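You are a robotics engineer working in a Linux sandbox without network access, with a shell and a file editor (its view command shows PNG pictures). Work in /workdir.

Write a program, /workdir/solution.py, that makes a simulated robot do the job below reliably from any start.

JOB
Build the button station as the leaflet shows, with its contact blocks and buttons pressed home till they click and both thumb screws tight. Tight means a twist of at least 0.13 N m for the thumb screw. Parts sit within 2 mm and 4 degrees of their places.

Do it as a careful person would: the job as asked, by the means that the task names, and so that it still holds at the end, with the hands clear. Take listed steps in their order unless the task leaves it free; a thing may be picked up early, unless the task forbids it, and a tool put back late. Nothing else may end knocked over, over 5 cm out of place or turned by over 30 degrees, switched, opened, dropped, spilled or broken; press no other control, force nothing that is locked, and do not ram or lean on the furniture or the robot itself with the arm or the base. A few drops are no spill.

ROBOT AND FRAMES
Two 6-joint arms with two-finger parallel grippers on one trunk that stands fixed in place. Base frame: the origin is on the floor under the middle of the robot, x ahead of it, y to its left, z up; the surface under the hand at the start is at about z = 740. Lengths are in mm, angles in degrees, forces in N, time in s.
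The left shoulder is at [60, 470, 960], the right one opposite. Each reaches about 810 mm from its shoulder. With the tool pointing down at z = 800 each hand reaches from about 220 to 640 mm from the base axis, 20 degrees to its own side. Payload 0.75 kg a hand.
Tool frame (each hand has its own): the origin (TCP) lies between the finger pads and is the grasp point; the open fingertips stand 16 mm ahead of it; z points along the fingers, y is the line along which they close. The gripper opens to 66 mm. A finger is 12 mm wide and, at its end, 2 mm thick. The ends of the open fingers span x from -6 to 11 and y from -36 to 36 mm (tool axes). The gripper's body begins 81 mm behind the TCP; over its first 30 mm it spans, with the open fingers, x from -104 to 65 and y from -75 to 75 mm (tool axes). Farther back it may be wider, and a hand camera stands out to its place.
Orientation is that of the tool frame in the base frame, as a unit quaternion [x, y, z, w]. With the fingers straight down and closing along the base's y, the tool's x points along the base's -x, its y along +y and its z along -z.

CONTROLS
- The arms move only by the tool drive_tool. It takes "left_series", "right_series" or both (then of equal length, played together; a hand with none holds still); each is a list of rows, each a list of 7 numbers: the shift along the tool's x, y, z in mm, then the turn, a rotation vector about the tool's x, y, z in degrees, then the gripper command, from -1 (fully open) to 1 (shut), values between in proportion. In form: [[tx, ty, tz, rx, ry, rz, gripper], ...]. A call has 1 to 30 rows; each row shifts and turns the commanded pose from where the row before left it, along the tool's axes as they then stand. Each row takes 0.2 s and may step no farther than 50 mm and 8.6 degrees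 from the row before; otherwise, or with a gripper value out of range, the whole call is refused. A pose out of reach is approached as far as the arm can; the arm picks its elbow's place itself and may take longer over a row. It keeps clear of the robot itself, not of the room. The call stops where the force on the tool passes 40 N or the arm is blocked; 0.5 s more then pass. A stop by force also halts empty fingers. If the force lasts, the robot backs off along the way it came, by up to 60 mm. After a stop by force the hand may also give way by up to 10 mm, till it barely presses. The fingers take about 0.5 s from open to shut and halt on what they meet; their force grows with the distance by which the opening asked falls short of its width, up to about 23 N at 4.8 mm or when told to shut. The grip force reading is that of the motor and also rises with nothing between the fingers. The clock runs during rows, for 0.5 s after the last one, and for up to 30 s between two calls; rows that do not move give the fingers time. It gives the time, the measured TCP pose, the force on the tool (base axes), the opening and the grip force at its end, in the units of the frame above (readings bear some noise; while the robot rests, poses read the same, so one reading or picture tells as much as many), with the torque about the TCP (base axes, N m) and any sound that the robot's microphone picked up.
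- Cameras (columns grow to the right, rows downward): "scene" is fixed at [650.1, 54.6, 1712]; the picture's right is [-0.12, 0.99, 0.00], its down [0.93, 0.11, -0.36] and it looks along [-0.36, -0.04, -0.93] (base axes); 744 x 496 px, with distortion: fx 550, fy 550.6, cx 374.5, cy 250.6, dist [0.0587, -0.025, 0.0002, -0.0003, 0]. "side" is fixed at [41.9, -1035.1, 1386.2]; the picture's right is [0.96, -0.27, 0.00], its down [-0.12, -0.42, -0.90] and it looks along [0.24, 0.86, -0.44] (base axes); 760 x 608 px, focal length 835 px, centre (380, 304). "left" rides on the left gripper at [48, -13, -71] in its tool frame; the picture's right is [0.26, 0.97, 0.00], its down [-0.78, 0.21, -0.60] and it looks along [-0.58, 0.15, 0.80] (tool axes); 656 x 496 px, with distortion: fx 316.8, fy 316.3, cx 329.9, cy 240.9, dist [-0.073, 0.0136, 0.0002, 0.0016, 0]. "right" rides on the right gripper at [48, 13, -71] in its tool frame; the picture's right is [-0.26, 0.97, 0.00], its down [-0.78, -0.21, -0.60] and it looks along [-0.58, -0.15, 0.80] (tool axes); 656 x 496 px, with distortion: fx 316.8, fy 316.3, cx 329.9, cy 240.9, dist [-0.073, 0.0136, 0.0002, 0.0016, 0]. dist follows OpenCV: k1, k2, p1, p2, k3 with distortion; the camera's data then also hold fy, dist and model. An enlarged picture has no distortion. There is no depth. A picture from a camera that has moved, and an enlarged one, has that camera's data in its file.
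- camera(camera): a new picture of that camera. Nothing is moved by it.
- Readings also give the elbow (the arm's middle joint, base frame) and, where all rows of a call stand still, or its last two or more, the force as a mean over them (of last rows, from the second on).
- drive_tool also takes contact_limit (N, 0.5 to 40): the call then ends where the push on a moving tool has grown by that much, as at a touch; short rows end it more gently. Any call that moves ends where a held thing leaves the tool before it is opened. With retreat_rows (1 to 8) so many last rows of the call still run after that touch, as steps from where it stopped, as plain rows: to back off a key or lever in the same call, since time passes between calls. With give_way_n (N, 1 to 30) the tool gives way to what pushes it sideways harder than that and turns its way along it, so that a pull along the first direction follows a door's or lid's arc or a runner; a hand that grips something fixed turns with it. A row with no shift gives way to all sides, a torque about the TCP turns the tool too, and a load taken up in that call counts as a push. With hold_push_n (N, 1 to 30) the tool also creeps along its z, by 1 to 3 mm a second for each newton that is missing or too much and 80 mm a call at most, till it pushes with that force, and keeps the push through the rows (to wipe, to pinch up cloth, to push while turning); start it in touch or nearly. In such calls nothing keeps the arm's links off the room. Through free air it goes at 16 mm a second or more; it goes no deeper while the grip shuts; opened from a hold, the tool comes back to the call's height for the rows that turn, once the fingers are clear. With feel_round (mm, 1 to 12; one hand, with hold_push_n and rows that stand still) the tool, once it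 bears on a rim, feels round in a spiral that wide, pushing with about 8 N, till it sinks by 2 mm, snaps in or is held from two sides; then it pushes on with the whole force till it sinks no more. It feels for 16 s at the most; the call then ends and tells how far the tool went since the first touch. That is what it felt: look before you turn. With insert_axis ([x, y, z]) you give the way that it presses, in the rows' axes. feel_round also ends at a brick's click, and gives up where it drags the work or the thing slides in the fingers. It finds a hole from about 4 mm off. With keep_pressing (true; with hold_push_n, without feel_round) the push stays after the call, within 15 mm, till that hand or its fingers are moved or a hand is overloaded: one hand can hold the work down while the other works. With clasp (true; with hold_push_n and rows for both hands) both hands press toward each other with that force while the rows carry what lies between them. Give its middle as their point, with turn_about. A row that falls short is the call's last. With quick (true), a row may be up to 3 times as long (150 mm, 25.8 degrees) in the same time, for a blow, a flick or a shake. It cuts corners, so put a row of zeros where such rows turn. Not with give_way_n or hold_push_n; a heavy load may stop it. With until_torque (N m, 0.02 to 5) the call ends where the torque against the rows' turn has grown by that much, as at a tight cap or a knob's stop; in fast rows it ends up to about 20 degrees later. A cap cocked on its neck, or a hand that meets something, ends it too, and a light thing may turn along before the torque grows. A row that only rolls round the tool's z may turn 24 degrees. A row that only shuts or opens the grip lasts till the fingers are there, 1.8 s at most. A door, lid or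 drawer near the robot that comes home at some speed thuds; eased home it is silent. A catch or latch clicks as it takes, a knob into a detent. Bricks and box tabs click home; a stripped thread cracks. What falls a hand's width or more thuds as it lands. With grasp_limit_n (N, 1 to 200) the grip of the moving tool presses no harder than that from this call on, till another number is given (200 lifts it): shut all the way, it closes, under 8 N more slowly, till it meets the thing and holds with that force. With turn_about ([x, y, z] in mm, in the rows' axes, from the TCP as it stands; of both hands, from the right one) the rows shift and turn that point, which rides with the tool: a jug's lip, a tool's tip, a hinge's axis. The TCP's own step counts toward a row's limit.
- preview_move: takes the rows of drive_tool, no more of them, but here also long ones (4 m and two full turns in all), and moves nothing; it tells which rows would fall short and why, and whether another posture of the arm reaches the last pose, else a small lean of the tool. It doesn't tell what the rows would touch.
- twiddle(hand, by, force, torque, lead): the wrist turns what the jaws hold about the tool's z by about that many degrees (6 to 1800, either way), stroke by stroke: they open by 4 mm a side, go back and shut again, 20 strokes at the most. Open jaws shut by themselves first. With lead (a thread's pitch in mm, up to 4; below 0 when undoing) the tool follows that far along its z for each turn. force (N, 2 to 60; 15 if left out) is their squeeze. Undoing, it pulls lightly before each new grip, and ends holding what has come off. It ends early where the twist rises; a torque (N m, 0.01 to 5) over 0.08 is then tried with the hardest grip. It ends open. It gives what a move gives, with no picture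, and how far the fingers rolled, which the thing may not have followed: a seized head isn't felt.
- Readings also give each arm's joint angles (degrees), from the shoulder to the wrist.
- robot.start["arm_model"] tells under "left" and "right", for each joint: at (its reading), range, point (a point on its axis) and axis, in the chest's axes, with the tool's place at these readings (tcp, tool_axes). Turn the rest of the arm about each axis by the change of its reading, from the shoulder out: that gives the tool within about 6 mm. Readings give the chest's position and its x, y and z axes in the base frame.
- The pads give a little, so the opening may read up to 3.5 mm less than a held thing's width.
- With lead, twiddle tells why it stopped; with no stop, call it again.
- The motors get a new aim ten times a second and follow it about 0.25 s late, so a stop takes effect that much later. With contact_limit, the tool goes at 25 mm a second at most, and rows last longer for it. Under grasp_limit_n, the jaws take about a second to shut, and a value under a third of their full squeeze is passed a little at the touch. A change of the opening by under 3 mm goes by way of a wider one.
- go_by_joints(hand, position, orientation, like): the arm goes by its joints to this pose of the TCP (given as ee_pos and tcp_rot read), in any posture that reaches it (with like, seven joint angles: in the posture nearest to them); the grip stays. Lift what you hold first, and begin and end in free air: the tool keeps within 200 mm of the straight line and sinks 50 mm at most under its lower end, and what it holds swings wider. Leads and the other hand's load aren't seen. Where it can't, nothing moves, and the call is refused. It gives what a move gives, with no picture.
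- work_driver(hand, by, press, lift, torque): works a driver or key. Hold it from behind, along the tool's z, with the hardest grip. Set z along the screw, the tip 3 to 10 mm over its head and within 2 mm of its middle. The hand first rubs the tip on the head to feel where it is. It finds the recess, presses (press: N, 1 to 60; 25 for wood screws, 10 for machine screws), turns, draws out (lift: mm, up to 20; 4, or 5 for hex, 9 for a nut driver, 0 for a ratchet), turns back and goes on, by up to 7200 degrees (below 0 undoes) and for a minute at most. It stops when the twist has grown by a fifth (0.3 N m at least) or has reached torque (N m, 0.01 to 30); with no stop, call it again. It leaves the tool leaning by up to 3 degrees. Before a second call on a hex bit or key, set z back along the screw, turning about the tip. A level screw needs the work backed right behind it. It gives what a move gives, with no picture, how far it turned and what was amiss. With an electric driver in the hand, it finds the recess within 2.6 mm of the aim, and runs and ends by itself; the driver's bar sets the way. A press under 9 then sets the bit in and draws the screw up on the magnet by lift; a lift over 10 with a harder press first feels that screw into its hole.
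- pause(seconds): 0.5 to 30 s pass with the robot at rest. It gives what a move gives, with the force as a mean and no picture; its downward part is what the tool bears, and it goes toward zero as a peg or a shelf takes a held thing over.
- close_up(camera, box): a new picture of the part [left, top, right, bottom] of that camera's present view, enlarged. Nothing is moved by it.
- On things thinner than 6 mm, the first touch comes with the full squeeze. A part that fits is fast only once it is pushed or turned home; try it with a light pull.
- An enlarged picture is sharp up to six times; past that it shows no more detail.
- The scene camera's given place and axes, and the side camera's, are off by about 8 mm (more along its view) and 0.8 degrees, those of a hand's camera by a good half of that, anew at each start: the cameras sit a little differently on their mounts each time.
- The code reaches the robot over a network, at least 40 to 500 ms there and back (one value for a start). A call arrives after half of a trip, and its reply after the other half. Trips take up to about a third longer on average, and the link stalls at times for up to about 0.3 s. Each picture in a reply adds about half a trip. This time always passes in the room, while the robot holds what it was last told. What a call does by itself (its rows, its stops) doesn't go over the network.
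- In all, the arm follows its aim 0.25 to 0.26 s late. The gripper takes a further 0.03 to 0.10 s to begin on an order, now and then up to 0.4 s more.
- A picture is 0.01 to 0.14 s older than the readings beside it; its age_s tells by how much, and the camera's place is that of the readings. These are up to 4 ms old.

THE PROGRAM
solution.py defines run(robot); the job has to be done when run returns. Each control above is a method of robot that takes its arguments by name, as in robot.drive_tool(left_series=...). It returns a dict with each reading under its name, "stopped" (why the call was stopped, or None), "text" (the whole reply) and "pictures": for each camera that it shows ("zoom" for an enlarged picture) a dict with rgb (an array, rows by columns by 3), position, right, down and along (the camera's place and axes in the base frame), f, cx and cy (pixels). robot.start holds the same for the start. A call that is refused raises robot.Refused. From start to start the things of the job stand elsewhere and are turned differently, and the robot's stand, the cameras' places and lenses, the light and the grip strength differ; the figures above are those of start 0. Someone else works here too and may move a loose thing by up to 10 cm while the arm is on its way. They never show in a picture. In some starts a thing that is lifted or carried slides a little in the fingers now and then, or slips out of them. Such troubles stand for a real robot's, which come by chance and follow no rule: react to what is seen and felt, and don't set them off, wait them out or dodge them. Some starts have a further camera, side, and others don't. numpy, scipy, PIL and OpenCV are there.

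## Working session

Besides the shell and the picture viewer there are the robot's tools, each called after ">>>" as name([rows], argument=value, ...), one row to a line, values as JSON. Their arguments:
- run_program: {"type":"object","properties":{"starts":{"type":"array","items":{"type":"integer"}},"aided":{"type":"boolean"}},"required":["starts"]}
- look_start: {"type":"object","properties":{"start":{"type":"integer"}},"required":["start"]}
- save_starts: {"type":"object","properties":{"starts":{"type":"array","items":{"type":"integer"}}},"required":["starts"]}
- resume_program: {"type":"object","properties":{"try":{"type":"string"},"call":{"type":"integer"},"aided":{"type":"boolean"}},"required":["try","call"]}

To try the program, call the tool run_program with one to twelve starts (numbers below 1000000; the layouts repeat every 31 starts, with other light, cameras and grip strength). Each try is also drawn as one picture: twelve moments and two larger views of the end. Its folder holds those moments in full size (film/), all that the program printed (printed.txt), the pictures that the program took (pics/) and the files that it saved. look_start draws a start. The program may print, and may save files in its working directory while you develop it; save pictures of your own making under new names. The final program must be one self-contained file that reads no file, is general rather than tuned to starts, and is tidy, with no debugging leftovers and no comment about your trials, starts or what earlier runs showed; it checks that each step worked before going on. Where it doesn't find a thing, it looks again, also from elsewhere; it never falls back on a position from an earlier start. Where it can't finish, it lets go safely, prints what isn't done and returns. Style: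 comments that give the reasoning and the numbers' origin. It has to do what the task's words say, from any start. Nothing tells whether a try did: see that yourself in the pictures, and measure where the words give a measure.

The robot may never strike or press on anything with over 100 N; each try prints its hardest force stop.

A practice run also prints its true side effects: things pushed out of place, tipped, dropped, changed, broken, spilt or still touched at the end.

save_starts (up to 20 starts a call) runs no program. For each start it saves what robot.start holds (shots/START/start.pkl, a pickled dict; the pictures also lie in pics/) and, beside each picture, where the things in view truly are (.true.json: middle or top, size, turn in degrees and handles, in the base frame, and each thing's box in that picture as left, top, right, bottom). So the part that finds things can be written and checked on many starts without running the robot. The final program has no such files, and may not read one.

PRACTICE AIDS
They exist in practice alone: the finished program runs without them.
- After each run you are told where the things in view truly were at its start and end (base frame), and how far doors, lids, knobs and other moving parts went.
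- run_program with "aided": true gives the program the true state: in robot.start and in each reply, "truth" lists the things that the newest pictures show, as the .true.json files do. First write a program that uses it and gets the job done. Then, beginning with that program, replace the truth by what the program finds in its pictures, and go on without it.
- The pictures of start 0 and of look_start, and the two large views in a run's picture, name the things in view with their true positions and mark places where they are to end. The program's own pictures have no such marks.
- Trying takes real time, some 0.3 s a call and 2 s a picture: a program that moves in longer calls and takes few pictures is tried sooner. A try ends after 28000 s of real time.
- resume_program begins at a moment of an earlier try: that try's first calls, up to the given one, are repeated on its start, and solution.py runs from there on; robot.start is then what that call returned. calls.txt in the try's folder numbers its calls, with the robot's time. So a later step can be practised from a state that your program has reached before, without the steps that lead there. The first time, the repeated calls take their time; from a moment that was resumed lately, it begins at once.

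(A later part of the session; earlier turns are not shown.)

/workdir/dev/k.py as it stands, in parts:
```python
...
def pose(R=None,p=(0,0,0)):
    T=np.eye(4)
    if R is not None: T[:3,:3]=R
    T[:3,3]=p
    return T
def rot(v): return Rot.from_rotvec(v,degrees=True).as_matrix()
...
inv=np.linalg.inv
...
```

View /workdir/view/a.png

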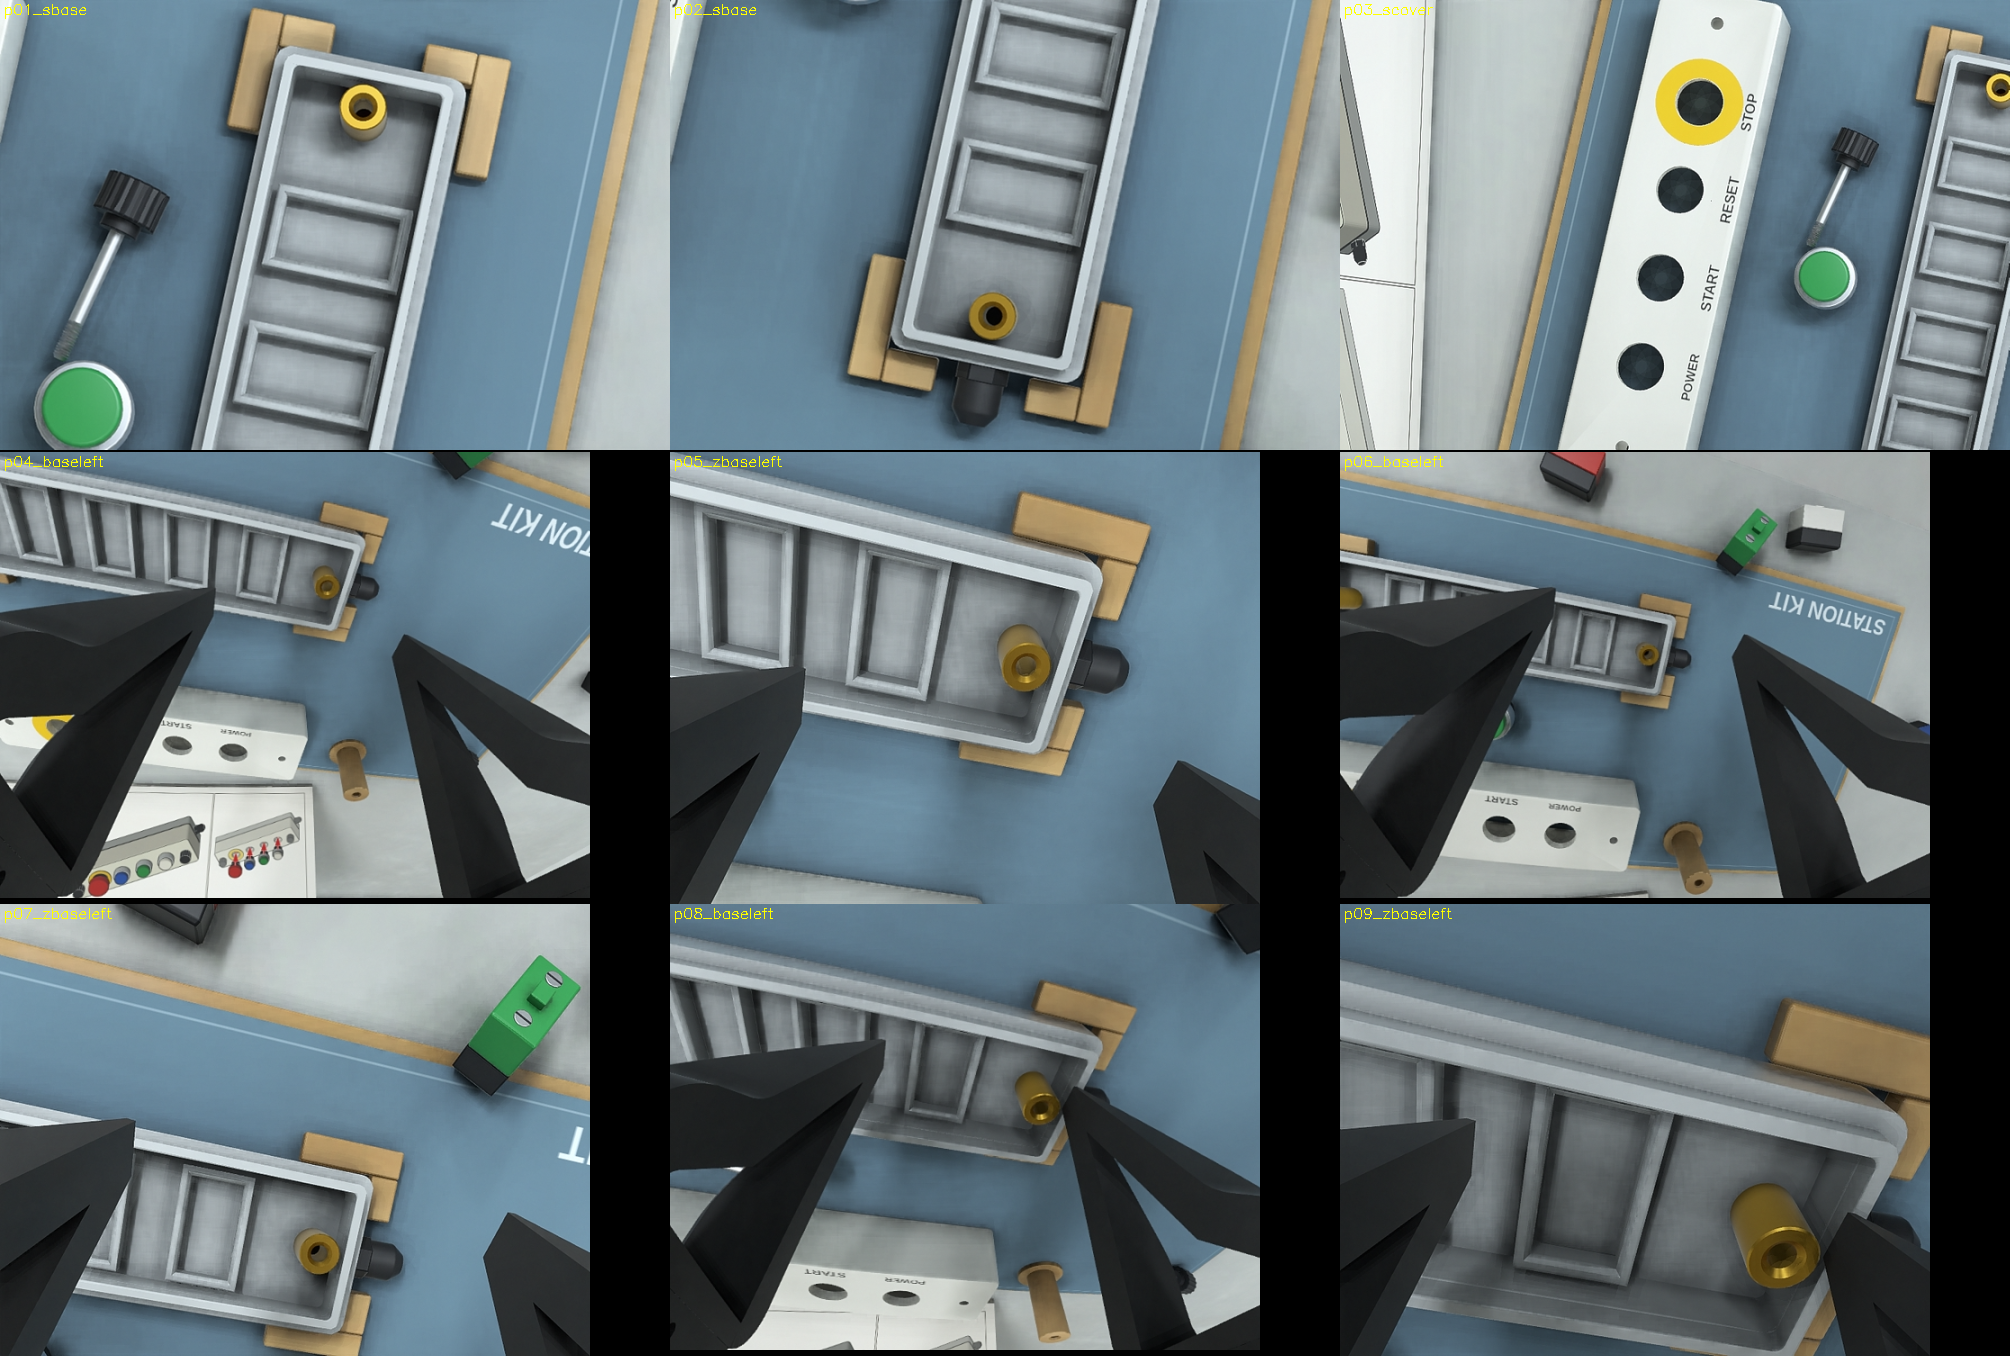

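View /workdir/view/b.png

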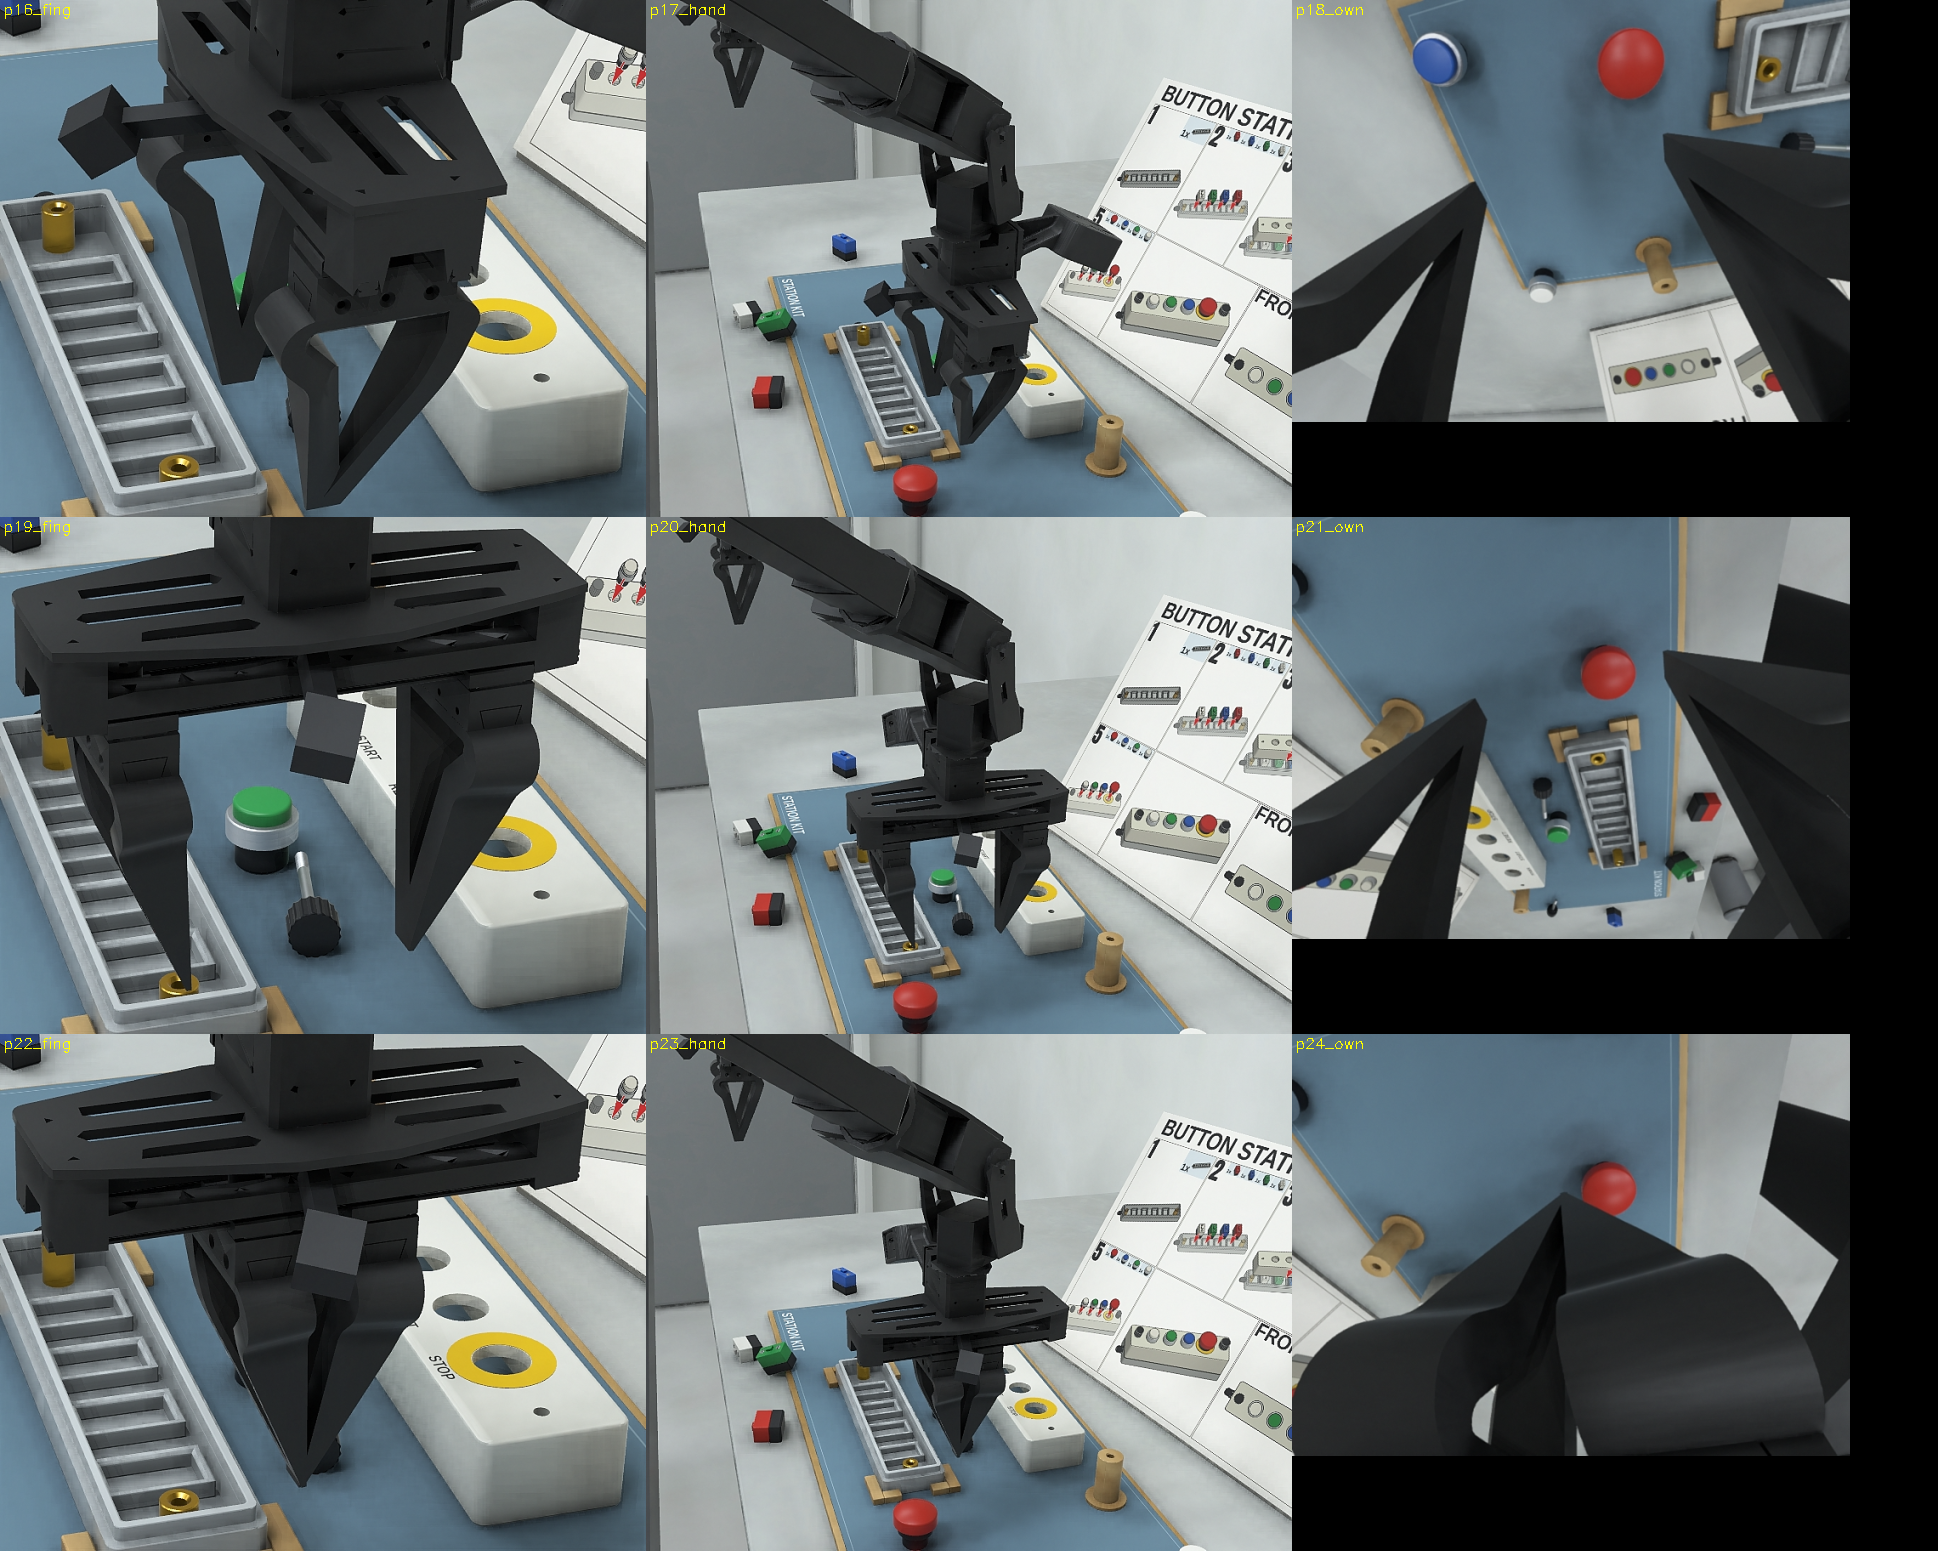

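```bash
cd /workdir; cat > dev/m0.py <<'E'
# rectify scene zooms at given heights to measure things
import sys; sys.path.insert(0,'dev')
from k import *
from scipy.optimize import least_squares
rec=pickle.load(open('runs/006_start6/rec.pkl','rb'))
p=rec[0]['pic']
im=p['rgb'][:,:,::-1]
cv2.imwrite('view/a.png',cv2.resize(im[:, 200:520],None,fx=3,fy=3,interpolation=cv2.INTER_CUBIC))
for r in rec[:6]: print({k:(v.shape if k=='rgb' else v) for k,v in r['pic'].items()})
E
python3 dev/m0.py
```

```text
{'position': array([ 341.1,  110.4, 1784.8]), 'right': array([-0.98, -0.21,  0.  ]), 'down': array([-0.21,  0.97, -0.08]), 'along': array([ 0.02, -0.08, -1.  ]), 'f': 535.4, 'cx': 374.5, 'cy': 250.6, 'fy': 535.9, 'dist': array([ 0.06, -0.03,  0.  , -0.  ,  0.  ]), 'model': 'radial', 'age_s': 0.038, 'rgb': (496, 744, 3)}
{'position': array([ 341.1,  110.4, 1784.8]), 'right': array([-0.98, -0.21,  0.  ]), 'down': array([-0.21,  0.97, -0.08]), 'along': array([ 0.02, -0.08, -1.  ]), 'f': 3889.9, 'cx': 455.1, 'cy': 540.6, 'age_s': 0.096, 'rgb': (500, 744, 3)}
{'position': array([ 341.1,  110.4, 1784.8]), 'right': array([-0.98, -0.21,  0.  ]), 'down': array([-0.21,  0.97, -0.08]), 'along': array([ 0.02, -0.08, -1.  ]), 'f': 3832.3, 'cx': 564.9, 'cy': 32.9, 'age_s': 0.068, 'rgb': (500, 744, 3)}
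{'position': array([ 341.1,  110.4, 1784.8]), 'right': array([-0.98, -0.21,  0.  ]), 'down': array([-0.21,  0.97, -0.08]), 'along': array([ 0.02, -0.08, -1.  ]), 'f': 2439.2, 'cx': 766.2, 'cy': 361.8, 'age_s': 0.077, 'rgb': (500, 744, 3)}
{'position': array([344.5,  89.5, 925.3]), 'right': array([-0.25,  0.97,  0.03]), 'down': array([0.79, 0.19, 0.59]), 'along': array([ 0.56,  0.17, -0.81]), 'f': 316.8, 'cx': 329.9, 'cy': 240.9, 'fy': 316.3, 'dist': array([-0.07,  0.01,  0.  ,  0.  ,  0.  ]), 'model': 'radial', 'age_s': 0.04, 'rgb': (496, 656, 3)}
{'position': array([344.6,  89.4, 925.3]), 'right': array([-0.25,  0.97,  0.03]), 'down': array([0.79, 0.19, 0.59]), 'along': array([ 0.56,  0.17, -0.81]), 'f': 619.7, 'cx': 329.2, 'cy': 418.4, 'age_s': 0.028, 'rgb': (502, 656, 3)}
```

View /workdir/view/a.png

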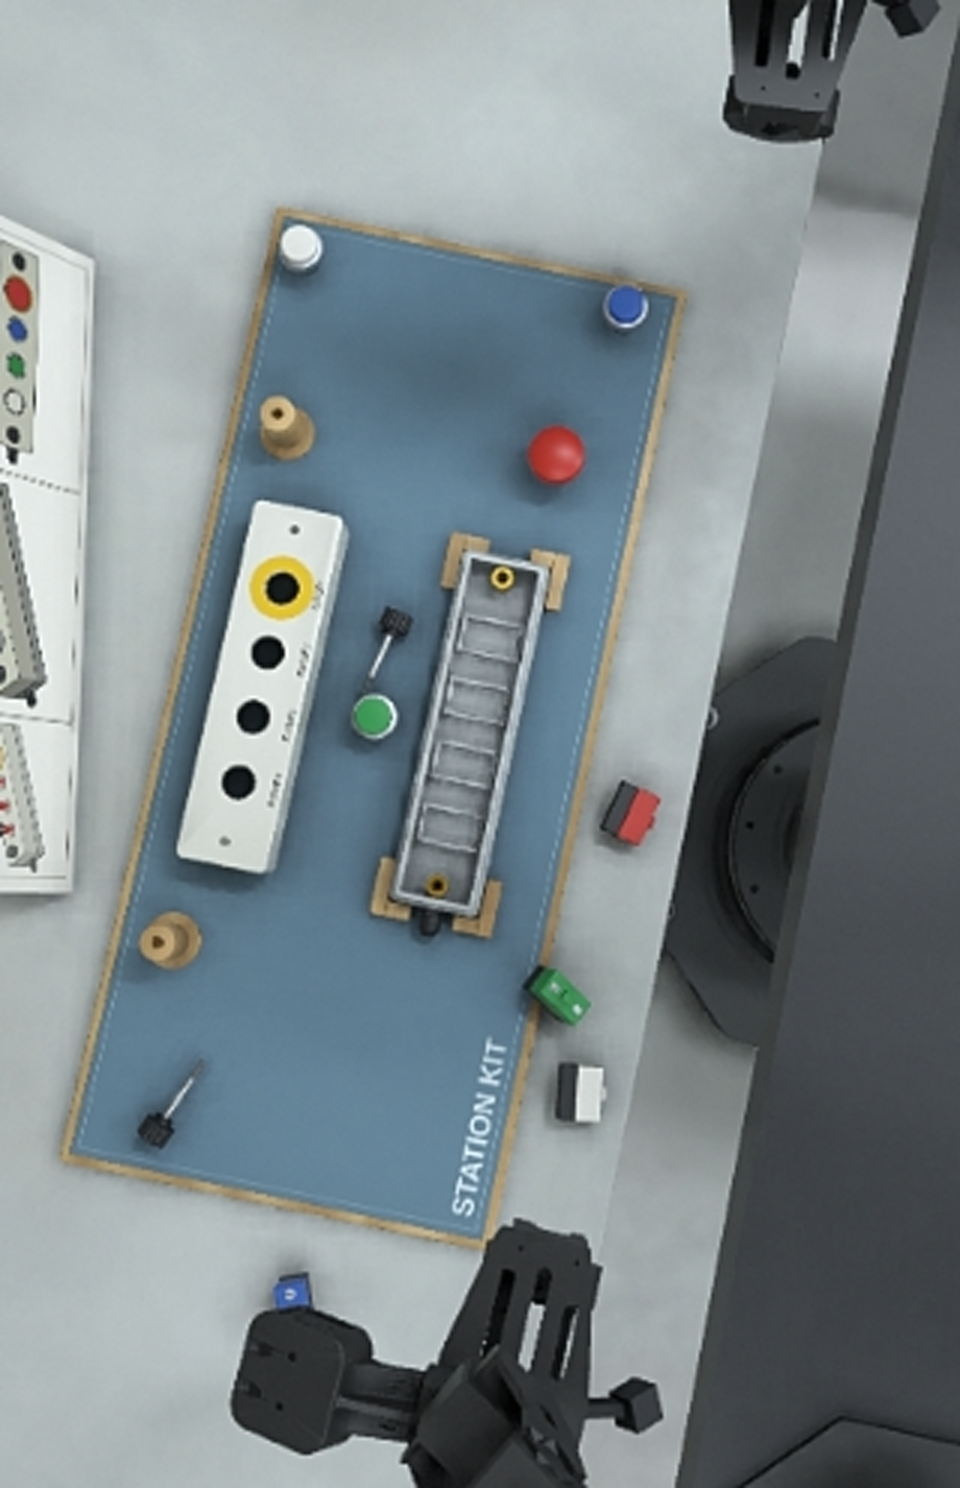

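```bash
cd /workdir; cat >> dev/m0.py <<'E'
def cam(p): return pose(np.array([p['right'],p['down'],p['along']]).T,p['position'])
uv=np.array([[277,208],[687,290],[62,1162],[490,1252]])/3+[200,0]
K=np.array([[p['f'],0,p['cx']],[0,p['fy'],p['cy']],[0,0,1]])
xy=cv2.undistortPoints(uv[:,None].astype(float),K,p['dist'])[:,0]
P=np.array([[140,-320,748],[-140,-320,748],[140,320,748],[-140,320,748]])
T0=pose(None,[-455,-20,0])@cam(p)
def res(x):
    T=inv(T0@pose(rot(x[:3]),x[3:])); c=P@T[:3,:3].T+T[:3,3]
    return np.r_[((c[:,:2]/c[:,2:]-xy)*535/0.5).ravel(),x[:3]/.8,x[3:]/8]
s=least_squares(res,np.zeros(6)); print(s.x,s.fun)
T=T0@pose(rot(s.x[:3]),s.x[3:])
def rect(q,x0,x1,y0,y1,z,k=7):
    X,Y=np.meshgrid(np.arange(x0,x1,1/k),np.arange(y0,y1,1/k))
    c=(np.stack([X,Y,X*0+z],-1)-T[:3,3])@T[:3,:3]
    o=cv2.remap(q['rgb'][:,:,::-1],(q['f']*c[...,0]/c[...,2]+q['cx']-.5).astype('f'),(q['f']*c[...,1]/c[...,2]+q['cy']-.5).astype('f'),cv2.INTER_CUBIC)
    for x in range(x0,x1,10):
        cv2.putText(o,str(x),((x-x0)*k+2,12),0,.4,(0,0,255))
        for y in range(y0,y1,10): cv2.drawMarker(o,((x-x0)*k,(y-y0)*k),(0,0,255),0,7)
    for y in range(y0,y1,10): cv2.putText(o,str(y),(2,(y-y0)*k+12),0,.4,(0,0,255))
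    return o
a=rect(rec[1]['pic'],-150,30,-140,0,758); b=rect(rec[2]['pic'],-110,-10,0,140,758)
cv2.imwrite('view/a.png',np.hstack([a,b]))
c=rect(rec[3]['pic'],30,150,-120,120,785,4)
cv2.imwrite('view/b.png',np.rot90(c))
E
python3 dev/m0.py | tail -2
```

```text
{'position': array([344.6,  89.4, 925.3]), 'right': array([-0.25,  0.97,  0.03]), 'down': array([0.79, 0.19, 0.59]), 'along': array([ 0.56,  0.17, -0.81]), 'f': 619.7, 'cx': 329.2, 'cy': 418.4, 'age_s': 0.028, 'rgb': (502, 656, 3)}
[  0.14  -0.24   0.34   4.39  -2.75 -11.2 ] [-0.15 -0.28  0.11  0.39 -0.73 -0.13  0.83 -0.02  0.18 -0.3   0.43  0.55 -0.34 -1.4 ]
```

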